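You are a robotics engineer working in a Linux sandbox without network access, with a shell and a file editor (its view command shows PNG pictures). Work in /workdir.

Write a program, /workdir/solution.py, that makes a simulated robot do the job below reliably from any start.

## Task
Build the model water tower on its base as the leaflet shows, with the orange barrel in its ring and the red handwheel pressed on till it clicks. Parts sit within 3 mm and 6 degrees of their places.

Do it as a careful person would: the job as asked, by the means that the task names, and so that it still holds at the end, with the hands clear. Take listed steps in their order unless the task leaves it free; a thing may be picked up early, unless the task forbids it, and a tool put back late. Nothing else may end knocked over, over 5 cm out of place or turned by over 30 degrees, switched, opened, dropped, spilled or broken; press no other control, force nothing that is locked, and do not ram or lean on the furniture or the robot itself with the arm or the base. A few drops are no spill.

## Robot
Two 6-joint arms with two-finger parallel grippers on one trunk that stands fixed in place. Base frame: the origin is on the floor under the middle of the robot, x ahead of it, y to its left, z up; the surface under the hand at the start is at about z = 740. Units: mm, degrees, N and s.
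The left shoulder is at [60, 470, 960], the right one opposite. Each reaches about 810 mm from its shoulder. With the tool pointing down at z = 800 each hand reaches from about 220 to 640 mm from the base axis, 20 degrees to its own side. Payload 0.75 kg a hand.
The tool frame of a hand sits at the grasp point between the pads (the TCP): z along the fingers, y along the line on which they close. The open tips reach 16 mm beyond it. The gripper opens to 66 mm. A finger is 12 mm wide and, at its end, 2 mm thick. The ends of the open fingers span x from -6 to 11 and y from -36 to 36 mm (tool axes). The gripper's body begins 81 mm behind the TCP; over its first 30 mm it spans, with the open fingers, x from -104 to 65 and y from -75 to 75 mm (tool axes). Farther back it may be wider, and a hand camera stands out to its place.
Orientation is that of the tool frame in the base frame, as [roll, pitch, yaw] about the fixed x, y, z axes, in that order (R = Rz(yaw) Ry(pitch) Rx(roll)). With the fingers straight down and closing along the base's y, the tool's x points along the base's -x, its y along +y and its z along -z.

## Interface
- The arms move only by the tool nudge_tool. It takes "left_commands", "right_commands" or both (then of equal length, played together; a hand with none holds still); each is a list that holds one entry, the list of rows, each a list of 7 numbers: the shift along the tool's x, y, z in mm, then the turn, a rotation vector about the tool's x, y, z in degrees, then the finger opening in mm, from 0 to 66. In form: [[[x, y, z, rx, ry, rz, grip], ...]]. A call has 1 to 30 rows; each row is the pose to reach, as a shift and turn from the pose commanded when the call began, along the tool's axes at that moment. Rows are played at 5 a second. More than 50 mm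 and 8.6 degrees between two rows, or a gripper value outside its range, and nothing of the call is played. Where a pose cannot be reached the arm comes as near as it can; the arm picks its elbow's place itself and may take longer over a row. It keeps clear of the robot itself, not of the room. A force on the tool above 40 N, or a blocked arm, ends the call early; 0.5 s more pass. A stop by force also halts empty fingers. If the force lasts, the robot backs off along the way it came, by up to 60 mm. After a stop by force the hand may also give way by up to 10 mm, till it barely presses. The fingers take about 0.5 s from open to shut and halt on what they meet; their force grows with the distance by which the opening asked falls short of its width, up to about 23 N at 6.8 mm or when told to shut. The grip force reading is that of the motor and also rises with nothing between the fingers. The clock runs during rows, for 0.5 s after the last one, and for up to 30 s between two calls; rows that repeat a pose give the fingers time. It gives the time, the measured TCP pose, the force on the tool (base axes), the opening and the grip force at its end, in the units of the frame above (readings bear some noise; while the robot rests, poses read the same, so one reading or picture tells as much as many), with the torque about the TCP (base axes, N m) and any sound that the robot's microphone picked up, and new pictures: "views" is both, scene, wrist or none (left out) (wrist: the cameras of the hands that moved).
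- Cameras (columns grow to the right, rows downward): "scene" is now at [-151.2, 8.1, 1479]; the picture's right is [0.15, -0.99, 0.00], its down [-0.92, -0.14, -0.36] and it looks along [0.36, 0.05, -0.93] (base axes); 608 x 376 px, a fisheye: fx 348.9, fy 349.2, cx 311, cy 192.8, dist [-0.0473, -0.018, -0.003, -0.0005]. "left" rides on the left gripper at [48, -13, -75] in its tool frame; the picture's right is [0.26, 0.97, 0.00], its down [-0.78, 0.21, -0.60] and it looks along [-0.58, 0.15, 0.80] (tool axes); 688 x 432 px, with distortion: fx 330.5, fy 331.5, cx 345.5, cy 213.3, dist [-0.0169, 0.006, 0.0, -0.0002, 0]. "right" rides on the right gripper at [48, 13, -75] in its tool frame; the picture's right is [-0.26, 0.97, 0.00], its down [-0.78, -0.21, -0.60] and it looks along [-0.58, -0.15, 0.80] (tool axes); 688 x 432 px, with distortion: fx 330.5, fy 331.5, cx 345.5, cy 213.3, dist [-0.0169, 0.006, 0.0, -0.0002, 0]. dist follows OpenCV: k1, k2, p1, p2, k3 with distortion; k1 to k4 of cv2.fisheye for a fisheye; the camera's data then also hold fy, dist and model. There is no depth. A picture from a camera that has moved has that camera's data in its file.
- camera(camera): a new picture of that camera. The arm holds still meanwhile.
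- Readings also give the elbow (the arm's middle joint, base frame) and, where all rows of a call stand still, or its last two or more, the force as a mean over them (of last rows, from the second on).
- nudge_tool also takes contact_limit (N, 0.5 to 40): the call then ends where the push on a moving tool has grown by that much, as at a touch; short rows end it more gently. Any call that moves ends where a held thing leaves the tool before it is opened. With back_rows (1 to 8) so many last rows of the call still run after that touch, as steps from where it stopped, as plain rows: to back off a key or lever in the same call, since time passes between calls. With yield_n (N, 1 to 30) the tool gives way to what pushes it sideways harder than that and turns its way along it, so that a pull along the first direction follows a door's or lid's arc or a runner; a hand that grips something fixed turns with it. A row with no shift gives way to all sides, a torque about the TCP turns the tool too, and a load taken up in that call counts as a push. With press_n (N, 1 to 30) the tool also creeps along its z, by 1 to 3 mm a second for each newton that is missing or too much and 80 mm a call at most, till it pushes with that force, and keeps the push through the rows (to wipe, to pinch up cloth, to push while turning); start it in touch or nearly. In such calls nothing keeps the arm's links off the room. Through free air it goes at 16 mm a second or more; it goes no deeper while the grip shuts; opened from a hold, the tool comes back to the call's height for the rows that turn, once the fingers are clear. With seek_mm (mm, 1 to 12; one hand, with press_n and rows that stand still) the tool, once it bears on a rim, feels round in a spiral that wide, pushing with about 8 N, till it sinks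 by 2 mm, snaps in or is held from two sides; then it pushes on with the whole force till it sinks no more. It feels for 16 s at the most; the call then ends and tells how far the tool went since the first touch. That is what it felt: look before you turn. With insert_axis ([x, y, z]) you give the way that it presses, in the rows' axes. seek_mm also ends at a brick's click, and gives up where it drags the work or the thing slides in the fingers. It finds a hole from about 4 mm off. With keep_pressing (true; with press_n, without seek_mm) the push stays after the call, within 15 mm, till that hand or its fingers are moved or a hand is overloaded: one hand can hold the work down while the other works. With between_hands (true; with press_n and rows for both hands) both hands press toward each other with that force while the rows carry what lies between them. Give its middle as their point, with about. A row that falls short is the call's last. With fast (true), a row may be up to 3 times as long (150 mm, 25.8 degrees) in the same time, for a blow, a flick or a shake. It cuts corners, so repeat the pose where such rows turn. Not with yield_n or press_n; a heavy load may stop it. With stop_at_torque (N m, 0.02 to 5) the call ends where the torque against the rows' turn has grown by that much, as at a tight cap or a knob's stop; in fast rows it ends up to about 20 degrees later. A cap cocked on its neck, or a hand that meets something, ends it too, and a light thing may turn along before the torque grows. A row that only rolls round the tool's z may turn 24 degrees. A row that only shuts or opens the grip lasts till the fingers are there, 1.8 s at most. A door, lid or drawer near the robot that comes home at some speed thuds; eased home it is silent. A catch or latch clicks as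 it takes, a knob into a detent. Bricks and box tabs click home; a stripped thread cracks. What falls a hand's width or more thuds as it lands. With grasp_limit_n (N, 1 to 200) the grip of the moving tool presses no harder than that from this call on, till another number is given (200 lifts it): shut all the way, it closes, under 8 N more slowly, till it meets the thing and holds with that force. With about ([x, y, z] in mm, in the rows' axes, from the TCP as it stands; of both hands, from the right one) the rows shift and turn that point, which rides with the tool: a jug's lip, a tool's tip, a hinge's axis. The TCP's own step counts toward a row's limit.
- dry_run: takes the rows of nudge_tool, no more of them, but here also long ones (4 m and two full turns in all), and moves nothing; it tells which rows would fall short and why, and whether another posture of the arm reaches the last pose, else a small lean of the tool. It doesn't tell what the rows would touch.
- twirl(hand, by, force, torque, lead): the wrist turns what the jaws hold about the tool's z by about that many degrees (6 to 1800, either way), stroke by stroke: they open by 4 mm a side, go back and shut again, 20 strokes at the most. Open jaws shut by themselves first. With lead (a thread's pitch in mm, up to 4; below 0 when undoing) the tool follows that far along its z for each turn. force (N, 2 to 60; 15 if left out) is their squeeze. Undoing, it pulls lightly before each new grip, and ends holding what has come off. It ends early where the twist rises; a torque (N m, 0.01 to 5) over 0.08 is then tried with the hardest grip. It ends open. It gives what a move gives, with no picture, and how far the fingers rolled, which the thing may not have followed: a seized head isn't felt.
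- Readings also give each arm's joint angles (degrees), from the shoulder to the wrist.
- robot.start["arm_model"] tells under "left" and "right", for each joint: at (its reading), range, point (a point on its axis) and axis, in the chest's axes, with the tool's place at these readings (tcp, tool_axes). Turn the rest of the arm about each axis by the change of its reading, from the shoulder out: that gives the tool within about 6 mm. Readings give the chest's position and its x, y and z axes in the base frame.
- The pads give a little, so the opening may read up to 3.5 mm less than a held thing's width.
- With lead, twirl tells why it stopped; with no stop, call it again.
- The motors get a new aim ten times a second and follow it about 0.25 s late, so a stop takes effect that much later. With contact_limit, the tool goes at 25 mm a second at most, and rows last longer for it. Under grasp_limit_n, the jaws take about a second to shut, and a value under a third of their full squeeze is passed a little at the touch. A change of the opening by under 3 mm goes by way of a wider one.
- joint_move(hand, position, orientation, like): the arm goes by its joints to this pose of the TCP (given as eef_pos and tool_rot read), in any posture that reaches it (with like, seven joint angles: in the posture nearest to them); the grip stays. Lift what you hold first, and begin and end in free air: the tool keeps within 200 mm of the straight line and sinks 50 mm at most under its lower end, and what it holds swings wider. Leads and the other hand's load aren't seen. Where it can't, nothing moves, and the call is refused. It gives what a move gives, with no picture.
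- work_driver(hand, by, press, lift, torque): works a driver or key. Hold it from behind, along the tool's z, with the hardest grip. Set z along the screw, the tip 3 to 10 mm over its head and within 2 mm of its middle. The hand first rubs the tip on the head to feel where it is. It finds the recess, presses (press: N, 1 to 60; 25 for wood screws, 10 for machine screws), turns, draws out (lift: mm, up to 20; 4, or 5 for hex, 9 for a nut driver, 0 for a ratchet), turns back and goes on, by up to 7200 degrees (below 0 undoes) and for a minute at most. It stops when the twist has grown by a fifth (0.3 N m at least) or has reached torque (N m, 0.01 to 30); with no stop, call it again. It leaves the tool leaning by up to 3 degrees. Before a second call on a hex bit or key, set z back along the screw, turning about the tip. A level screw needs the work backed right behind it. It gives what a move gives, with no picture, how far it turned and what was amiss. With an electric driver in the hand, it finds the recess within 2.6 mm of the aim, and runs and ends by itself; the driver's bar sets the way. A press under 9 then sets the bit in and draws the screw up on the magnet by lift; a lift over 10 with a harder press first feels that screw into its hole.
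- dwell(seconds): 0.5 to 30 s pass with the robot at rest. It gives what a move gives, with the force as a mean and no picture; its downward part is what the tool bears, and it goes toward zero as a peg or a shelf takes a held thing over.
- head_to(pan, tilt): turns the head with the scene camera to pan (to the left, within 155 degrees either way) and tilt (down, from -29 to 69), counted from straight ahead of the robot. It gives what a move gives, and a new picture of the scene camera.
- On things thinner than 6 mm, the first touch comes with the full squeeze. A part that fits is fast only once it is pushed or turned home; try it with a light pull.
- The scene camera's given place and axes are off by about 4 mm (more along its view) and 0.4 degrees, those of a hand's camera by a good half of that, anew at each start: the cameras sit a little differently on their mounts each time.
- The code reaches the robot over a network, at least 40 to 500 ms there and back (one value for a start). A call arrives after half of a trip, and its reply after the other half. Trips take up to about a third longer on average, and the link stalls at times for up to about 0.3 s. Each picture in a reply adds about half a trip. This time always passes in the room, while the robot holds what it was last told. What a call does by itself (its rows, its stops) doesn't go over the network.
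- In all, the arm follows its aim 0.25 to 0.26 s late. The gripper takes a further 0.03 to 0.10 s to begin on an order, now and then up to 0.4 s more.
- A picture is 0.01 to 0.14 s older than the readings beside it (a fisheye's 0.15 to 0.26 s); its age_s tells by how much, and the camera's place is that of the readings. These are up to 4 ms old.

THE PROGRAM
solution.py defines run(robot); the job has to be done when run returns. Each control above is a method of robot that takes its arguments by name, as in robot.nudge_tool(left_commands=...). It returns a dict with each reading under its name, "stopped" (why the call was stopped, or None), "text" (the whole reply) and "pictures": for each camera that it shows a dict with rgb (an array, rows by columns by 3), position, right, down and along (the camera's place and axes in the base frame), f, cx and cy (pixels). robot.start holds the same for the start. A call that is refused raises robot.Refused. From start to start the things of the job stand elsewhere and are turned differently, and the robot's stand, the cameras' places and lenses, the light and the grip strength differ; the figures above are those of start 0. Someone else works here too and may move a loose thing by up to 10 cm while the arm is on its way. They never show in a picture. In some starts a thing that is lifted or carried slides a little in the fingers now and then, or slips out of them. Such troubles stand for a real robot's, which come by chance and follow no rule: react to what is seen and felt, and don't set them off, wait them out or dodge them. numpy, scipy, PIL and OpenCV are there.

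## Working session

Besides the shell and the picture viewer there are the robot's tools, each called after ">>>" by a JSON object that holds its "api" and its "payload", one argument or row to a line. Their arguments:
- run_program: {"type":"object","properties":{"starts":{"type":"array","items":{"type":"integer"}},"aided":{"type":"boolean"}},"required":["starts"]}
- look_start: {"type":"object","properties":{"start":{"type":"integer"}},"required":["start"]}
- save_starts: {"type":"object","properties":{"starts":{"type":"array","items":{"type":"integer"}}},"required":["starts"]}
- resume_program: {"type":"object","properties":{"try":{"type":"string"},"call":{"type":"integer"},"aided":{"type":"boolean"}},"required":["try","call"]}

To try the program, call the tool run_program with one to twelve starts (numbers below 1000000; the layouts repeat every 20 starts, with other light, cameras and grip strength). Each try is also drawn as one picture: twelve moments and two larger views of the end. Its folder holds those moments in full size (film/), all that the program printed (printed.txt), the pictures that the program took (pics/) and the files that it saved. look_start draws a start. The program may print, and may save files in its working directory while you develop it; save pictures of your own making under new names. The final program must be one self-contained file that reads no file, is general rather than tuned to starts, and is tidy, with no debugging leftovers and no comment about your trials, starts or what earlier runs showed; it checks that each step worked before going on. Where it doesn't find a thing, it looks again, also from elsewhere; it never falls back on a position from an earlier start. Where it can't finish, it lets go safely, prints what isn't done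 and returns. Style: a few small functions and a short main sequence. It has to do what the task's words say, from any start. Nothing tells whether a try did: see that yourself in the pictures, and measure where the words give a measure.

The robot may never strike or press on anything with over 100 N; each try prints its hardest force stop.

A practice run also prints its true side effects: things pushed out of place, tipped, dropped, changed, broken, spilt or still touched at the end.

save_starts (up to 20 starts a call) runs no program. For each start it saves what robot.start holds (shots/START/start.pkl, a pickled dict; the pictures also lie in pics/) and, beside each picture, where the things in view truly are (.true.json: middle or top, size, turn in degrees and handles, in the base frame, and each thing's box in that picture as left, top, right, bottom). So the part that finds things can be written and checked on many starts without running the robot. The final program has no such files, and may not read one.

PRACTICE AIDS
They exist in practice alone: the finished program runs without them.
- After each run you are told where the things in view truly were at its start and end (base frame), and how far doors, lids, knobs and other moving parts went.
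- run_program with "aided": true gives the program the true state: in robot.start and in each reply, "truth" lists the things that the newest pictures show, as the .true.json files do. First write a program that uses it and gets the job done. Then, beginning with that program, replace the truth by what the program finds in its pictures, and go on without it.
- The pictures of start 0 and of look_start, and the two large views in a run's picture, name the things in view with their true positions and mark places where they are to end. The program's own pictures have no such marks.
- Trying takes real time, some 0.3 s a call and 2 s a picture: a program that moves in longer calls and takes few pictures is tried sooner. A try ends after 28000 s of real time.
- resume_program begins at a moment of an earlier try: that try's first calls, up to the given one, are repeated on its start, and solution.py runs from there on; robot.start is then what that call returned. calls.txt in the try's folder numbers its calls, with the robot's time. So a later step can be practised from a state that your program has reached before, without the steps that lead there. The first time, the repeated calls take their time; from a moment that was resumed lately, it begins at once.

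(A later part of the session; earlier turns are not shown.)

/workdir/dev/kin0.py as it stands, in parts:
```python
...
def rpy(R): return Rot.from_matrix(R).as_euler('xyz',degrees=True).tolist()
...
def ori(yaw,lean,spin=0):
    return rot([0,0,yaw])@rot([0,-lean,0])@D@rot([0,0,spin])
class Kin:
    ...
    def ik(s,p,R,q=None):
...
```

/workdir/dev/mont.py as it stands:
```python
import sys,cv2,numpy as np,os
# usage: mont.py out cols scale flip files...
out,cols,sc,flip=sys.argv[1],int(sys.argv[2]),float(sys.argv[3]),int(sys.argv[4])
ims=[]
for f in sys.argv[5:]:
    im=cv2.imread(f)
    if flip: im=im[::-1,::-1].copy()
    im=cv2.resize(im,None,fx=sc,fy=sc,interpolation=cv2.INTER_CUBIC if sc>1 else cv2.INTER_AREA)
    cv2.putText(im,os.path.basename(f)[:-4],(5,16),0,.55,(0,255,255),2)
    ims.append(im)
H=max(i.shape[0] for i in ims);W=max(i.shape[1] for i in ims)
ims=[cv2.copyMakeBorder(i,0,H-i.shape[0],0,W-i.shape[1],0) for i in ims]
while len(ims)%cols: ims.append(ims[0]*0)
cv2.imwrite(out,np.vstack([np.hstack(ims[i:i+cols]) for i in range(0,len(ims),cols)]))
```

View /workdir/dev/v/a.png

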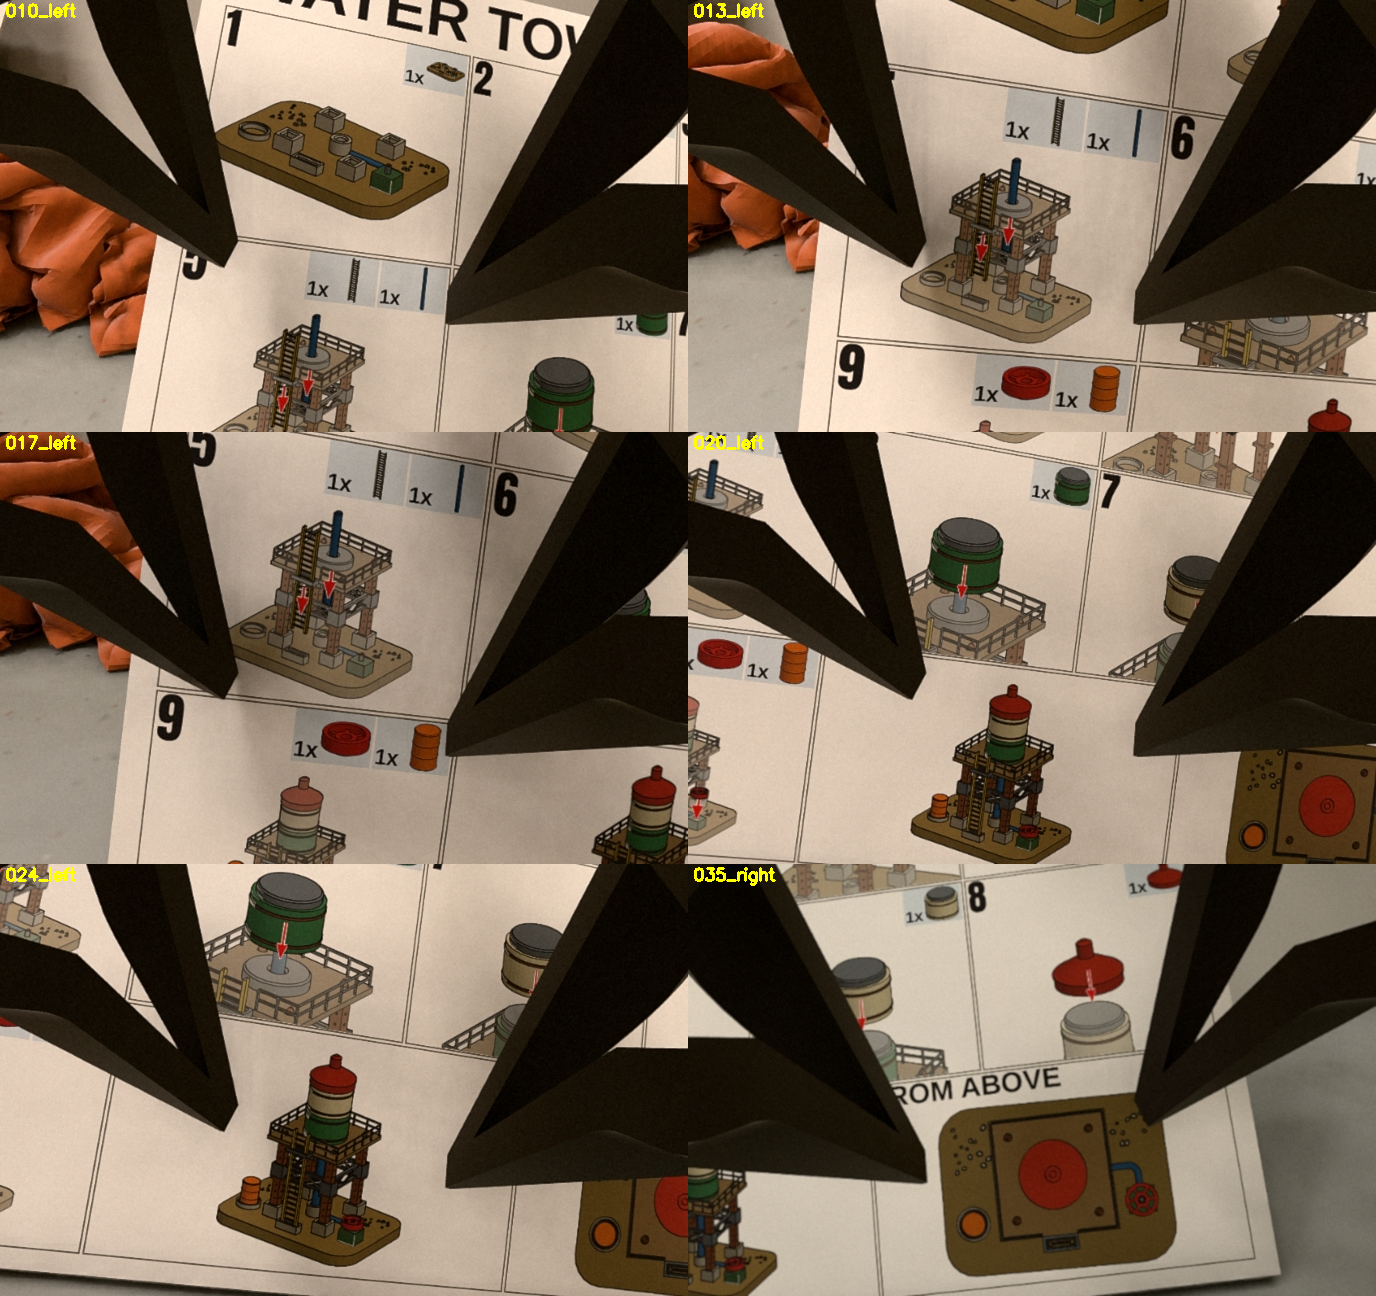

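View /workdir/dev/v/b.png

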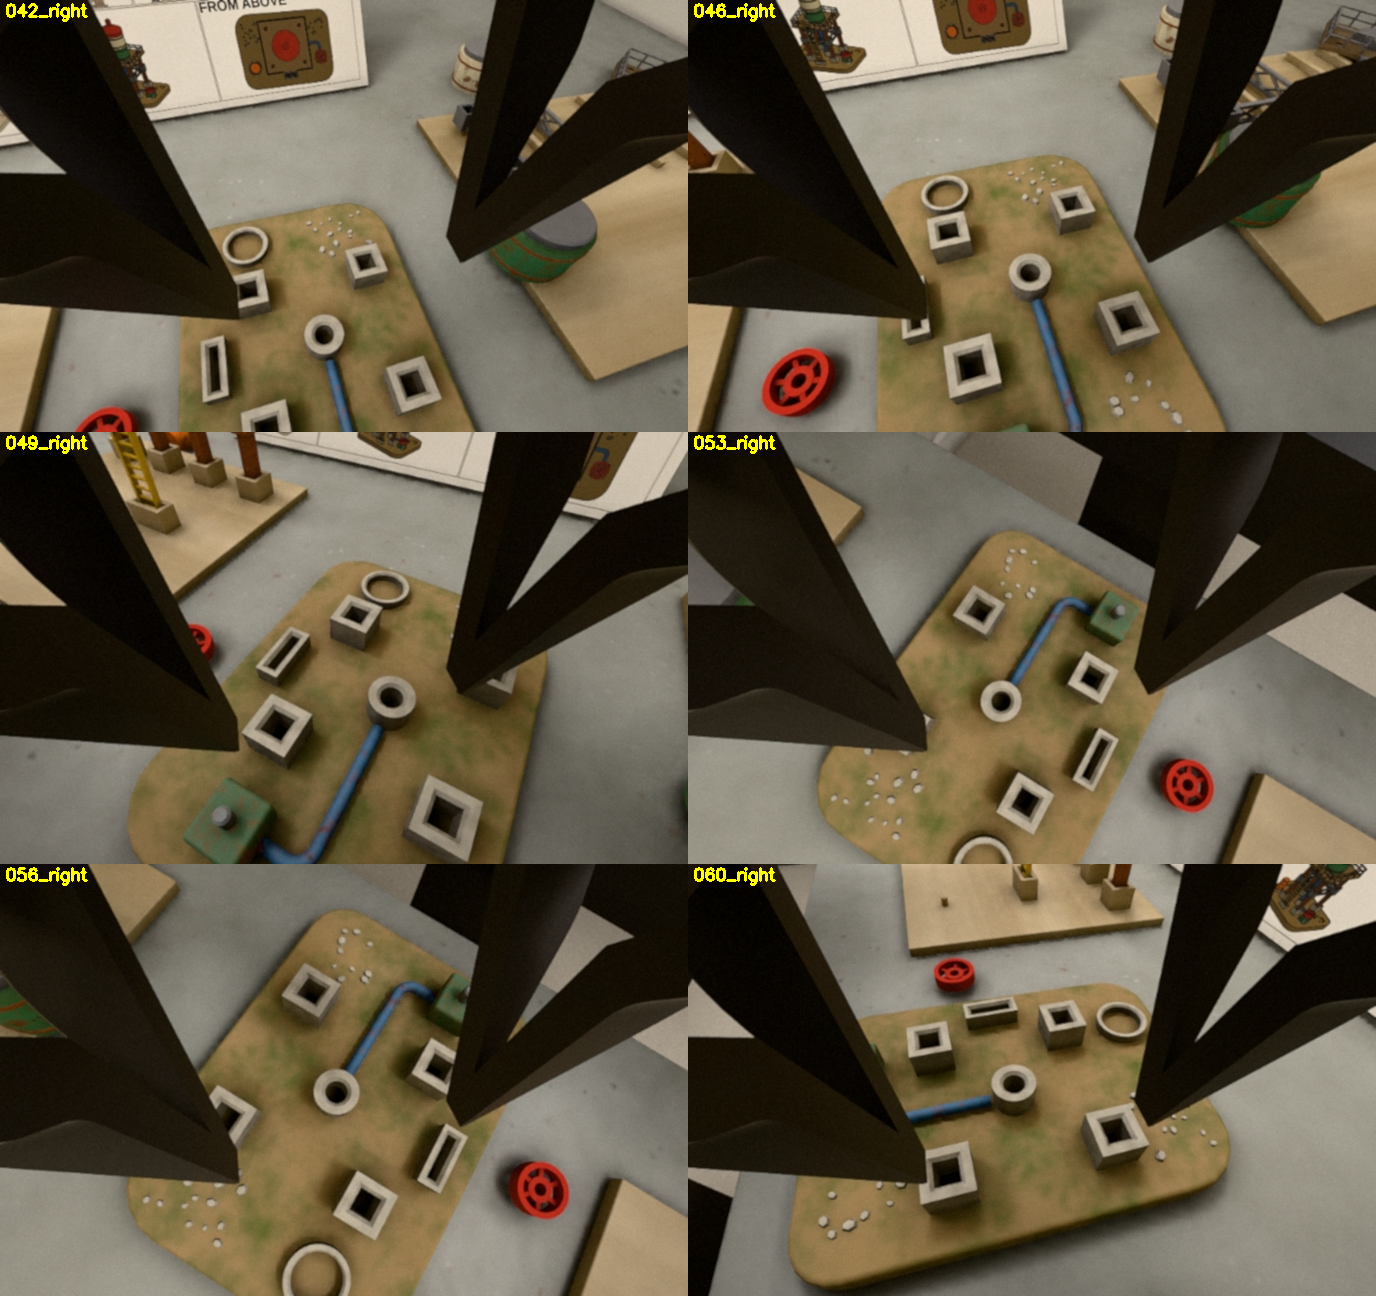

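View /workdir/dev/v/c.png

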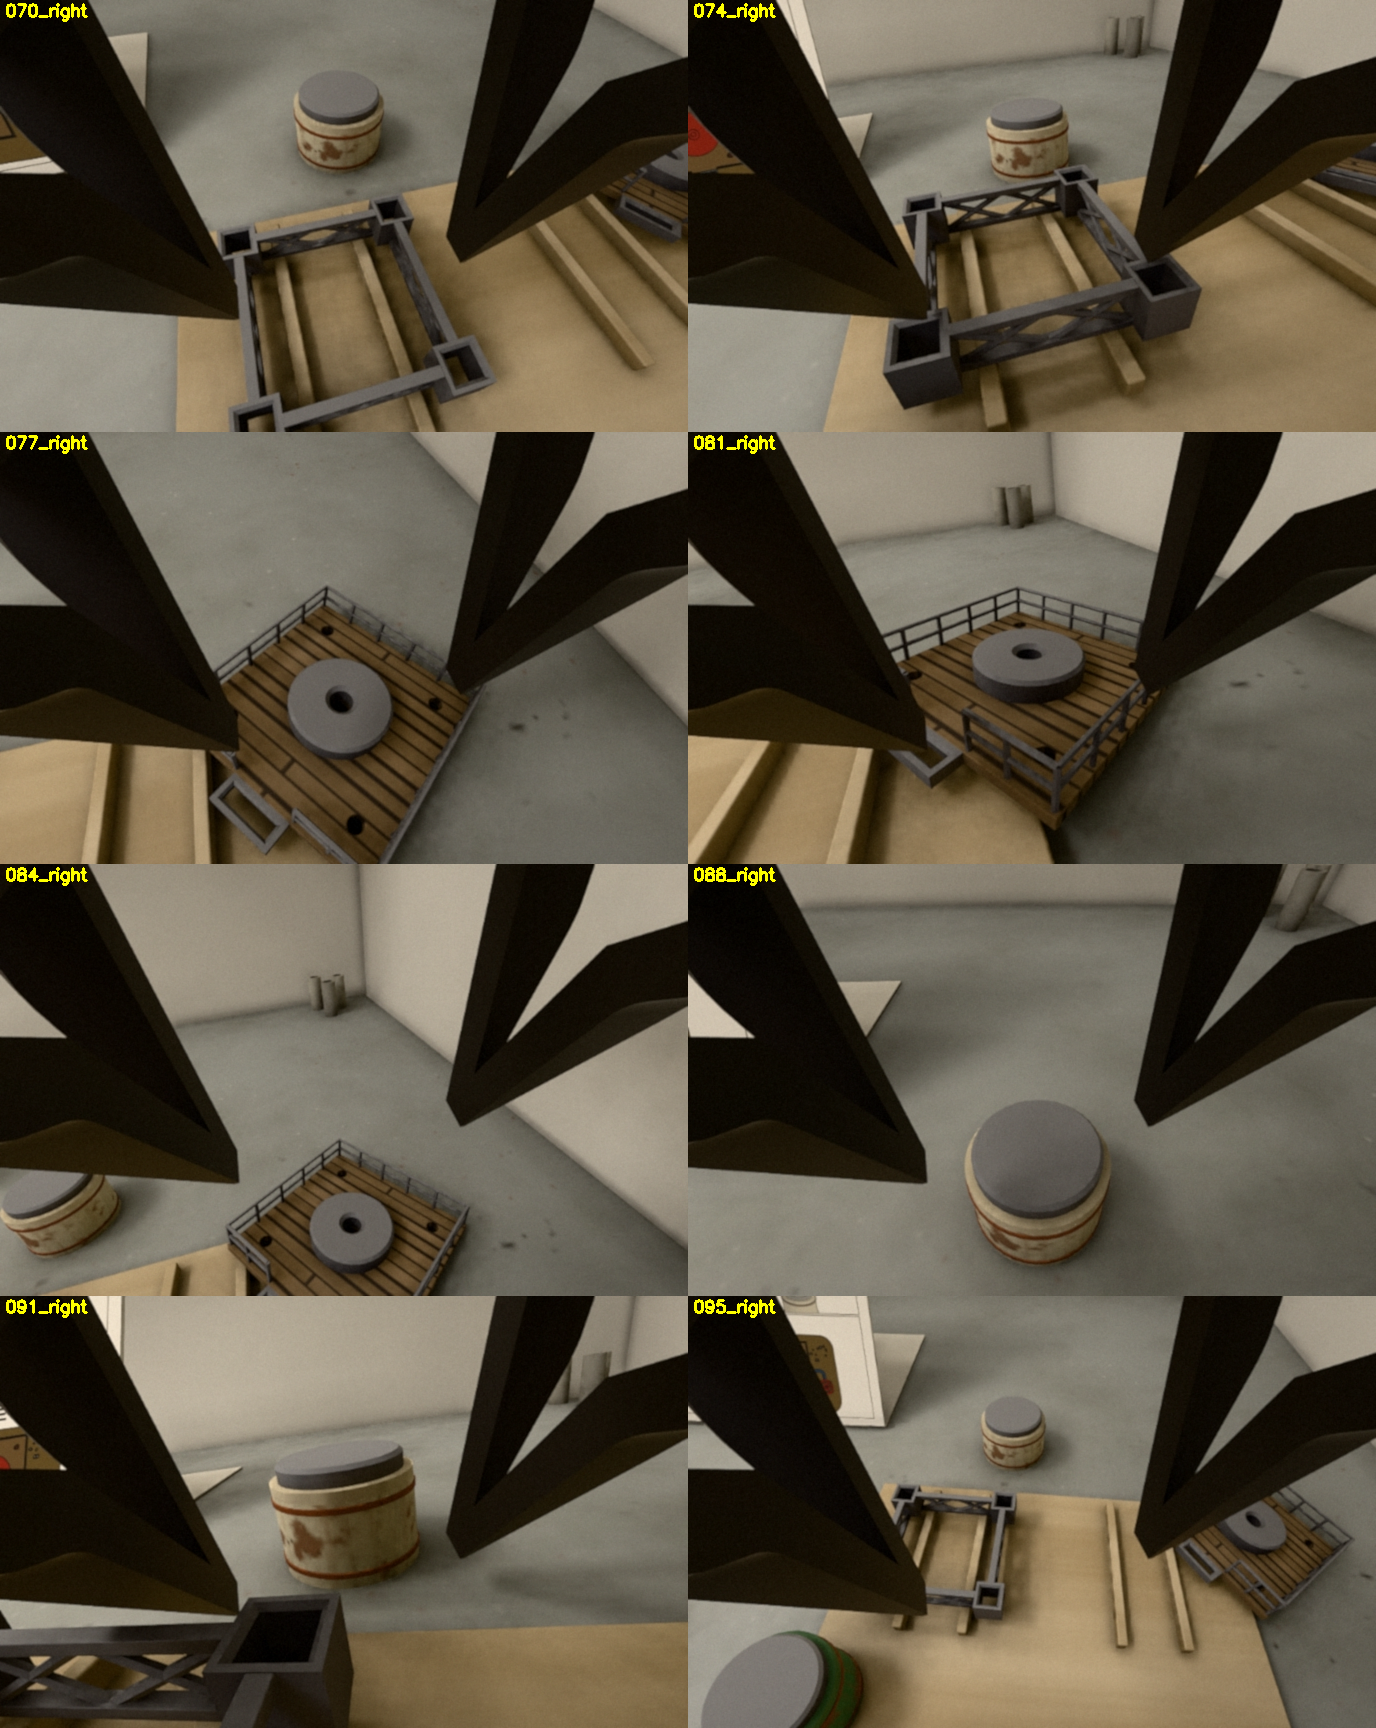

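View /workdir/dev/v/d.png

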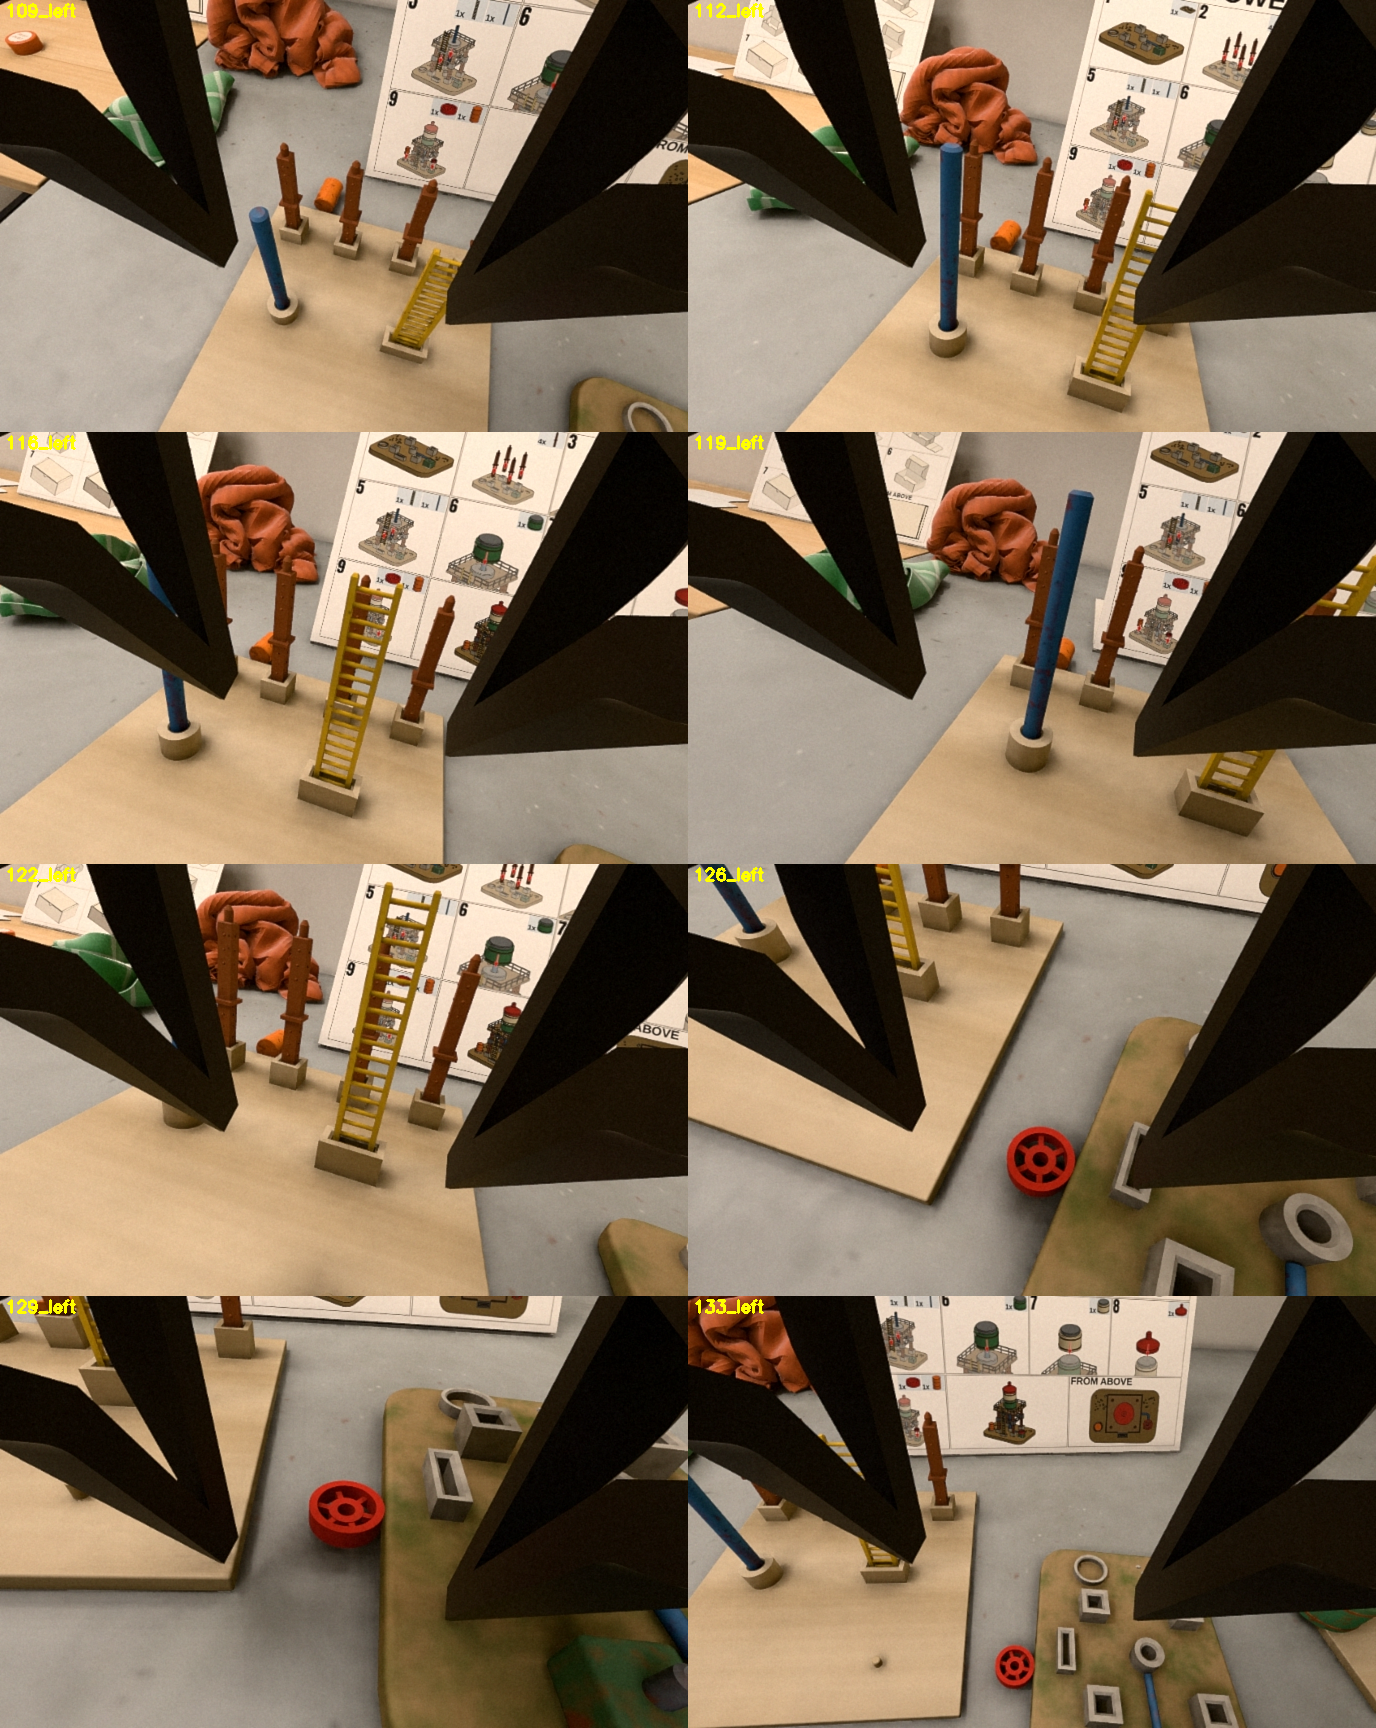

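```bash
cd /workdir
cat > solution.py <<'EOF'
import sys,pickle,time; sys.path.insert(0,'/workdir/dev')
from kin0 import *
def run(robot):
    t0=time.time()
    log=[]
    cmd={}
    def rec(tag,h,r):
        log.append(dict(tag=tag,h=h,cmd=(cmd[h][0].copy(),cmd[h][1].copy()),**{k:v for k,v in r.items() if k not in('pictures','text','truth')}))
    def pose(h,p,lean,yaw,spin=0,pic=None):
        R=ori(yaw,lean,spin)
        try:
            r=robot.joint_move(hand=h,position=list(map(float,p)),orientation=rpy(R))
            cmd[h]=(np.array(p,float),R); rec('jm',h,r)
            if pic:
                rec('dw',h,robot.dwell(seconds=0.5))
                robot.camera(camera=pic)
        except robot.Refused as e: print('refused',p,e)
    def path(h,ds,g=66,tag='n',**k):
        p,R=cmd[h]
        rows=[[*(R.T@np.array(d,float)),0,0,0,g] for d in ds]
        r=robot.nudge_tool(**{h+'_commands':[rows]},**k)
        cmd[h]=(p+ds[-1],R); rec(tag,h,r); return r
    if robot.start['left_eef_pos'][1]<300:
        pose('left',[330,190,1020],50,-90,0)
        for sp in (0,45,90,135,180,-90):
            pose('right',[330,-110,1000],0,90,sp,pic='left')
        pose('right',[330,-110,1000],0,90,0)
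        path('right',[[0,0,0]],g=12); robot.camera(camera='left')
        pose('right',[330,-110,1000],0,90,90,pic='left')
        pose('right',[330,-60,1040],85,90,0,pic='left')
        path('right',[[0,0,0]],g=66); robot.camera(camera='left')
        pose('left',[330,400,1020],0,0,0)
        pose('right',[340,-25,900],10,45,0)
        path('right',[[0,0,-40],[0,0,-80]],g=40,views='wrist')
        path('right',[[0,0,-20],[0,0,-42]],g=40,views='wrist')
        r=path('right',[[0,0,0]],g=0,views='wrist'); print(r['right_gripper_width'],r['right_eef_pos'],r['right_contact_force'])
        r=path('right',[[0,0,10],[0,0,20],[0,0,30],[0,0,30],[0,0,30]],g=0,views='both'); print(r['right_gripper_width'],r['right_eef_pos'],r['right_contact_force'])
        r=path('right',[[15*i,0,0] for i in range(1,7)],g=0,views='both')
        r=robot.nudge_tool(right_commands=[[[0,0,0,0,0,5*i,0] for i in range(1,9)]],views='both')
        r=robot.nudge_tool(right_commands=[[[0,0,5*i,0,0,0,0] for i in range(1,7)]],views='both')
        r=robot.nudge_tool(right_commands=[[[0,0,0,0,0,0,50]]])
        r=robot.nudge_tool(right_commands=[[[0,0,-30*i,0,0,0,50] for i in range(1,4)]],views='both')
    else:
        pose('right',[480,-20,900],35,45)
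        rec('dw','right',robot.dwell(seconds=1))
        rec('dw','right',robot.dwell(seconds=2))
        for ax in np.eye(3):
            for s in (1,-1):
                for i in range(10): path('right',[ax*s*1.5],tag='step')
        for k in range(12):
            d=np.random.RandomState(k).randn(3)*15
            path('right',[d/2,d],tag='out')
            path('right',[-d/2,-d],tag='back')
            path('right',[[0,0,0]]*3,tag='still')
    pickle.dump(log,open('log.pkl','wb'))
    print('real',t0,time.time()-t0)
EOF
```

```text
(no output)
```

>>> {"api": "run_program", "payload": {
  "starts": [13,4]
}}

```text
start 13: the program ran to its end; ended at 53 s after 41 calls; force stops 0; side effects: none; picture: runs/006_start13/film.png
truly, at the start (base frame, mm): tower base middle [340.0, -18.0, 759.0], turned -180.0 degrees; tower leg middle [480.0, 320.0, 805.0], turned -90.0 degrees; tower leg middle [480.0, 267.0, 805.0], turned -90.0 degrees; tower leg middle [480.0, 214.0, 805.0], turned -90.0 degrees; tower leg middle [480.0, 161.0, 805.0], turned -90.0 degrees; grey brace frame middle [465.0, -240.0, 765.0], turned -90.0 degrees; tower platform middle [503.0, -459.0, 760.0], turned -143.0 degrees; blue standpipe middle [405.0, 300.0, 816.0], turned -90.0 degrees; yellow model ladder middle [409.0, 200.0, 815.0], turned -90.0 degrees; green tank section middle [368.0, -183.0, 769.0], turned -28.0 degrees; cream tank section middle [589.0, -274.0, 761.0], turned 55.0 degrees; red tank roof middle [314.0, -357.0, 768.0], turned -32.0 degrees; orange model barrel middle [535.0, 304.0, 751.0], turned -92.0 degrees; red handwheel middle [325.0, 90.0, 746.0], turned -102.0 degrees; girder board middle [405.0, 240.0, 753.0], turned -90.0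 degrees; water tower leaflet middle [682.0, 73.0, 873.0], turned -85.0 degrees
truly, at the end (base frame, mm): tower base middle [429.0, -15.0, 759.0], turned 147.0 degrees; tower leg middle [480.0, 320.0, 805.0], turned -90.0 degrees; tower leg middle [480.0, 267.0, 805.0], turned -90.0 degrees; tower leg middle [480.0, 214.0, 805.0], turned -90.0 degrees; tower leg middle [480.0, 161.0, 805.0], turned -90.0 degrees; grey brace frame middle [465.0, -240.0, 765.0], turned -90.0 degrees; tower platform middle [503.0, -459.0, 760.0], turned -143.0 degrees; blue standpipe middle [405.0, 300.0, 816.0], turned -90.0 degrees; yellow model ladder middle [409.0, 200.0, 815.0], turned -90.0 degrees; green tank section middle [368.0, -183.0, 769.0], turned -28.0 degrees; cream tank section middle [589.0, -274.0, 761.0], turned 55.0 degrees; red tank roof middle [314.0, -357.0, 768.0], turned -32.0 degrees; red handwheel middle [325.0, 90.0, 746.0], turned -102.0 degrees; water tower leaflet middle [682.0, 73.0, 873.0], turned -85.0 degrees; girder board middle [405.0, 240.0, 753.0], turned -90.0 degrees; tank board middle [405.0, -310.0, 748.0], turned -90.0 degrees
20.6 [340.6, -27.6, 773.9] [-1.2, -1.6, 4.1]
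20.4 [334.9, -36.3, 776.0] [2.9, 4.1, -7.7]
real 1798040516.345688 84.23601150512695

start 4: the program ran to its end; ended at 123 s after 99 calls; force stops 0; side effects: none; picture: runs/006_start4/film.png
truly, at the start (base frame, mm): tower base middle [498.0, -5.0, 759.0], turned -8.0 degrees; tower leg middle [587.0, 319.0, 805.0], turned -93.0 degrees; tower leg middle [584.0, 266.0, 805.0], turned -93.0 degrees; tower leg middle [581.0, 213.0, 805.0], turned -93.0 degrees; tower leg middle [578.0, 160.0, 805.0], turned -93.0 degrees; grey brace frame middle [411.0, -187.0, 756.0], turned -173.0 degrees; tower platform middle [547.0, -273.0, 766.0], turned 75.0 degrees; blue standpipe middle [511.0, 304.0, 816.0], turned -93.0 degrees; yellow model ladder middle [509.0, 203.0, 815.0], turned -93.0 degrees; green tank section middle [447.0, -501.0, 761.0], turned 79.0 degrees; cream tank section middle [353.0, -414.0, 761.0], turned 2.0 degrees; red tank roof middle [543.0, -478.0, 765.0], turned -145.0 degrees; orange model barrel middle [343.0, 202.0, 756.0], turned -165.0 degrees; red handwheel middle [399.0, 133.0, 750.0], turned 87.0 degrees; tank board middle [512.0, -311.0, 748.0], turned -90.0 degrees; rusty roadside barrier middle [655.0, 813.0, 752.0], turned -86.0 degrees
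truly, at the end (base frame, mm): tower base middle [498.0, -5.0, 759.0], turned -8.0 degrees; tower leg middle [587.0, 319.0, 805.0], turned -93.0 degrees; tower leg middle [584.0, 266.0, 805.0], turned -93.0 degrees; tower leg middle [581.0, 213.0, 805.0], turned -93.0 degrees; tower leg middle [578.0, 160.0, 805.0], turned -93.0 degrees; grey brace frame middle [411.0, -187.0, 756.0], turned -173.0 degrees; tower platform middle [547.0, -273.0, 766.0], turned 75.0 degrees; blue standpipe middle [511.0, 304.0, 816.0], turned -93.0 degrees; yellow model ladder middle [509.0, 203.0, 815.0], turned -93.0 degrees; green tank section middle [447.0, -501.0, 761.0], turned 79.0 degrees; cream tank section middle [353.0, -414.0, 761.0], turned 2.0 degrees; orange model barrel middle [343.0, 202.0, 756.0], turned -165.0 degrees; red handwheel middle [399.0, 133.0, 750.0], turned 87.0 degrees; girder board middle [507.0, 244.0, 753.0], turned -93.0 degrees; tank board middle [512.0, -311.0, 748.0], turned -90.0 degrees; water tower leaflet middle [802.0, -68.0, 873.0], turned -102.0 degrees
real 1798040516.885054 116.13959050178528
```

```bash
cd /workdir; F=($(ls runs/006_start13/pics/*left.png | grep -v 000_)); python3 dev/mont.py dev/v/a.png 3 0.7 0 ${F[@]:0:9}; python3 -c "
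import pickle,numpy as np,sys
sys.path.insert(0,'dev')
from kin0 import *
np.set_printoptions(precision=1,suppress=True,linewidth=200)
L=pickle.load(open('runs/006_start4/log.pkl','rb'))
k=Kin(pickle.load(open('shots/4/start.pkl','rb')),'right')
print(list(L[0]))
t=0
for l in L[:3]+L[3:63:2]+L[63:75]:
    q=np.array(l['right_joint angles'])[k.idx]
    qc,_=k.ik(*l['cmd'],q)
    print(l['tag'],round(l['time_s'],1),l['cmd'][0],np.array(l['right_eef_pos'])-l['cmd'][0],q-qc,np.array(l['right_contact_force']))
"
```

```text
['tag', 'h', 'cmd', 'stopped', 'time_s', 'left_eef_pos', 'left_tool_rot', 'left_contact_force', 'left_torque', 'left_gripper_width', 'left_gripper_force', 'left_joint angles', 'left_elbow', 'right_eef_pos', 'right_tool_rot', 'right_contact_force', 'right_torque', 'right_gripper_width', 'right_gripper_force', 'right_joint angles', 'right_elbow', 'chest position', 'chest axes', 'head pan, tilt']
jm 1.9 [480. -20. 900.] [-2.4 -4.6 -8.8] [-0.1  0.2  0.7 -0.   0.3  0.3] [-3.6 -4.1  0.6]
dw 3.8 [480. -20. 900.] [-2.  -3.9 -8.4] [-0.1  0.3  0.7 -0.1  0.1  0.3] [-2.8 -3.5  0.8]
dw 6.7 [480. -20. 900.] [-1.8 -3.5 -8.4] [-0.   0.3  0.6 -0.1  0.1  0.3] [-2.5 -3.4  0.9]
step 7.8 [481.5 -20.  900. ] [-3.1 -3.1 -8.3] [ 0.1  0.2  0.9 -0.3 -0.   0.3] [-5.7 -4.4 -0.2]
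step 9.9 [484.5 -20.  900. ] [-3.6 -2.  -8.4] [ 0.2  0.3  0.8 -0.3 -0.1  0.3] [-5.4 -4.8  0.5]
step 12.2 [487.5 -20.  900. ] [-4.6 -1.8 -8.7] [ 0.3  0.2  0.9 -0.5 -0.1  0.4] [-4.3 -4.  -0.4]
step 14.4 [490.5 -20.  900. ] [-3.4 -1.9 -8.9] [ 0.2  0.3  0.8 -0.4 -0.1  0.2] [-5.  -5.2 -0.7]
step 16.6 [493.5 -20.  900. ] [-3.7 -2.1 -8.5] [ 0.2  0.2  1.  -0.4 -0.3  0.2] [-5.4 -4.8 -0.8]
step 18.8 [493.5 -20.  900. ] [-1.9 -1.9 -8.1] [ 0.1  0.5  0.4 -0.2  0.   0. ] [-1.6 -2.3  0.8]
step 21.0 [490.5 -20.  900. ] [ -0.2  -2.6 -10.8] [-0.1  0.9  0.  -0.2  0.2 -0.1] [1.6 1.7 0.2]
step 23.4 [487.5 -20.  900. ] [ -0.2  -3.1 -14.9] [-0.2  1.3  0.   0.1  0.2 -0.3] [2.4 3.  0.9]
step 25.6 [484.5 -20.  900. ] [ -0.7  -3.4 -19.1] [-0.1  1.7 -0.   0.1  0.2 -0.2] [2.8 3.1 0.6]
step 27.9 [481.5 -20.  900. ] [ -1.1  -3.5 -23.4] [-0.2  2.1  0.1  0.1  0.1 -0.2] [ 5.1  3.7 -1.2]
step 30.1 [480.  -18.5 900. ] [ -1.3  -4.5 -24.1] [-0.2  2.   0.3  0.2  0.1 -0.3] [ 2.9  2.6 -0.9]
step 32.4 [480.  -15.5 900. ] [ -2.8  -5.2 -22.5] [-0.2  1.6  0.9  0.2 -0.2 -0.2] [-2.2 -3.3 -1.2]
step 34.5 [480.  -12.5 900. ] [ -3.   -4.8 -18.7] [-0.1  1.2  1.   0.1 -0.2 -0.2] [-2.9 -2.6 -0.8]
step 36.7 [480.   -9.5 900. ] [ -1.9  -4.6 -13.2] [-0.1  0.7  1.   0.2 -0.2 -0.3] [-3.4 -4.9 -0.2]
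step 38.8 [480.   -6.5 900. ] [-2.  -3.4 -8.6] [-0.   0.3  0.9 -0.  -0.2 -0. ] [-4.2 -5.9  0.6]
step 41.0 [480.   -6.5 900. ] [-1.8 -1.5 -8.3] [ 0.1  0.6  0.3 -0.1  0.1  0.1] [-1.3 -2.2 -0.6]
step 43.2 [480.   -9.5 900. ] [ -2.5  -0.1 -11.7] [ 0.2  1.1 -0.1 -0.2  0.3  0.3] [1.4 1.5 0.9]
step 45.4 [480.  -12.5 900. ] [ -2.1   0.1 -15.8] [ 0.2  1.6 -0.2 -0.2  0.3  0.2] [2.5 3.3 0.8]
step 47.6 [480.  -15.5 900. ] [ -3.7  -0.4 -20.8] [ 0.2  2.  -0.1 -0.2  0.3  0.3] [3.2 4.7 0.5]
step 49.9 [480.  -18.5 900. ] [ -3.6  -1.8 -25.5] [ 0.2  2.3  0.  -0.1  0.3  0.1] [ 4.5  4.5 -0.2]
step 52.0 [480.  -20.  901.5] [ -3.4  -1.6 -28. ] [ 0.2  2.7  0.  -0.1  0.   0.2] [ 2.9  3.4 -1.2]
step 54.2 [480.  -20.  904.5] [ -3.9  -2.  -31.1] [ 0.2  2.8  0.3 -0.1 -0.2  0.2] [ 3.3  3.3 -2.2]
step 56.4 [480.  -20.  907.5] [ -4.3  -3.2 -34.1] [ 0.2  2.9  0.5 -0.1 -0.2  0.2] [ 1.2  2.4 -2.4]
step 58.5 [480.  -20.  910.5] [ -4.9  -3.9 -35.8] [ 0.1  3.   0.6 -0.1 -0.2  0.1] [ 0.3  1.4 -2.6]
step 60.7 [480.  -20.  913.5] [ -4.8  -4.  -36.4] [ 0.1  3.   0.6 -0.1 -0.1  0.2] [-0.4 -0.2 -2.7]
step 62.9 [480.  -20.  913.5] [ -4.7  -3.9 -34. ] [ 0.1  2.8  0.5 -0.   0.2  0.1] [ 0.3  0.5 -2. ]
step 65.1 [480.  -20.  910.5] [ -3.6  -3.  -29.3] [ 0.1  2.6  0.2 -0.   0.3  0. ] [ 2.6  2.5 -0.2]
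step 67.3 [480.  -20.  907.5] [ -2.8  -2.2 -25. ] [ 0.1  2.3 -0.   0.   0.2  0. ] [ 3.7  3.5 -0.5]
step 69.6 [480.  -20.  904.5] [ -2.4  -1.3 -21.4] [ 0.1  2.1 -0.1  0.   0.3 -0. ] [ 3.4  3.3 -0.1]
step 71.8 [480.  -20.  901.5] [ -2.8  -2.  -20.2] [ 0.1  1.9  0.   0.1  0.3 -0.1] [1.1 1.8 0. ]
out 74.4 [506.5 -14.  914.7] [-4.2 -1.8 -9.4] [ 0.2  0.2  1.1 -0.2 -0.3  0.2] [-4.7 -4.7 -0.4]
back 75.8 [480. -20. 900.] [ -1.4  -4.4 -32.2] [-0.2  3.  -0.3  0.2  0.4 -0.3] [ 5.2  5.8 -0.6]
still 77.3 [480. -20. 900.] [ -2.   -4.3 -31.1] [-0.1  2.9 -0.1  0.2  0.3 -0.2] [ 5.7  5.3 -1.6]
out 78.6 [504.4 -29.2 892.1] [-3.8 -2.2 -8.3] [ 0.2  0.2  0.8 -0.3 -0.1  0.2] [-5.7 -5.8  0.3]
back 79.9 [480. -20. 900.] [ -2.2  -4.4 -31.9] [-0.1  2.9  0.   0.2  0.2 -0.2] [ 5.4  6.3 -2. ]
still 81.5 [480. -20. 900.] [ -2.6  -4.6 -31.5] [-0.1  2.8  0.2  0.1  0.1 -0.2] [ 4.8  4.9 -1.8]
out 82.8 [473.7 -20.8 868. ] [ -1.1  -2.2 -11.5] [-0.1  1.1 -0.2  0.   0.5 -0.1] [2.4 2.6 0.8]
back 84.1 [480. -20. 900.] [ -6.4  -4.6 -35.7] [ 0.2  2.7  1.  -0.1 -0.4  0.2] [-0.1  0.1 -2.5]
still 85.6 [480. -20. 900.] [ -6.4  -4.6 -34.5] [ 0.2  2.7  0.9 -0.1 -0.3  0.2] [ 0.1  0.6 -3.3]
out 86.9 [506.8 -13.5 901.4] [-4.9 -2.4 -8.9] [ 0.2  0.   1.4 -0.2 -0.3  0.2] [-4.7 -5.9  0.4]
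back 88.2 [480. -20. 900.] [ -1.6  -4.2 -32.1] [-0.2  3.  -0.2  0.2  0.2 -0.3] [ 5.3  5.5 -1.5]
still 89.7 [480. -20. 900.] [ -2.4  -4.7 -31.5] [-0.1  2.7  0.2  0.2  0.  -0.3] [ 5.3  5.5 -1.2]
```

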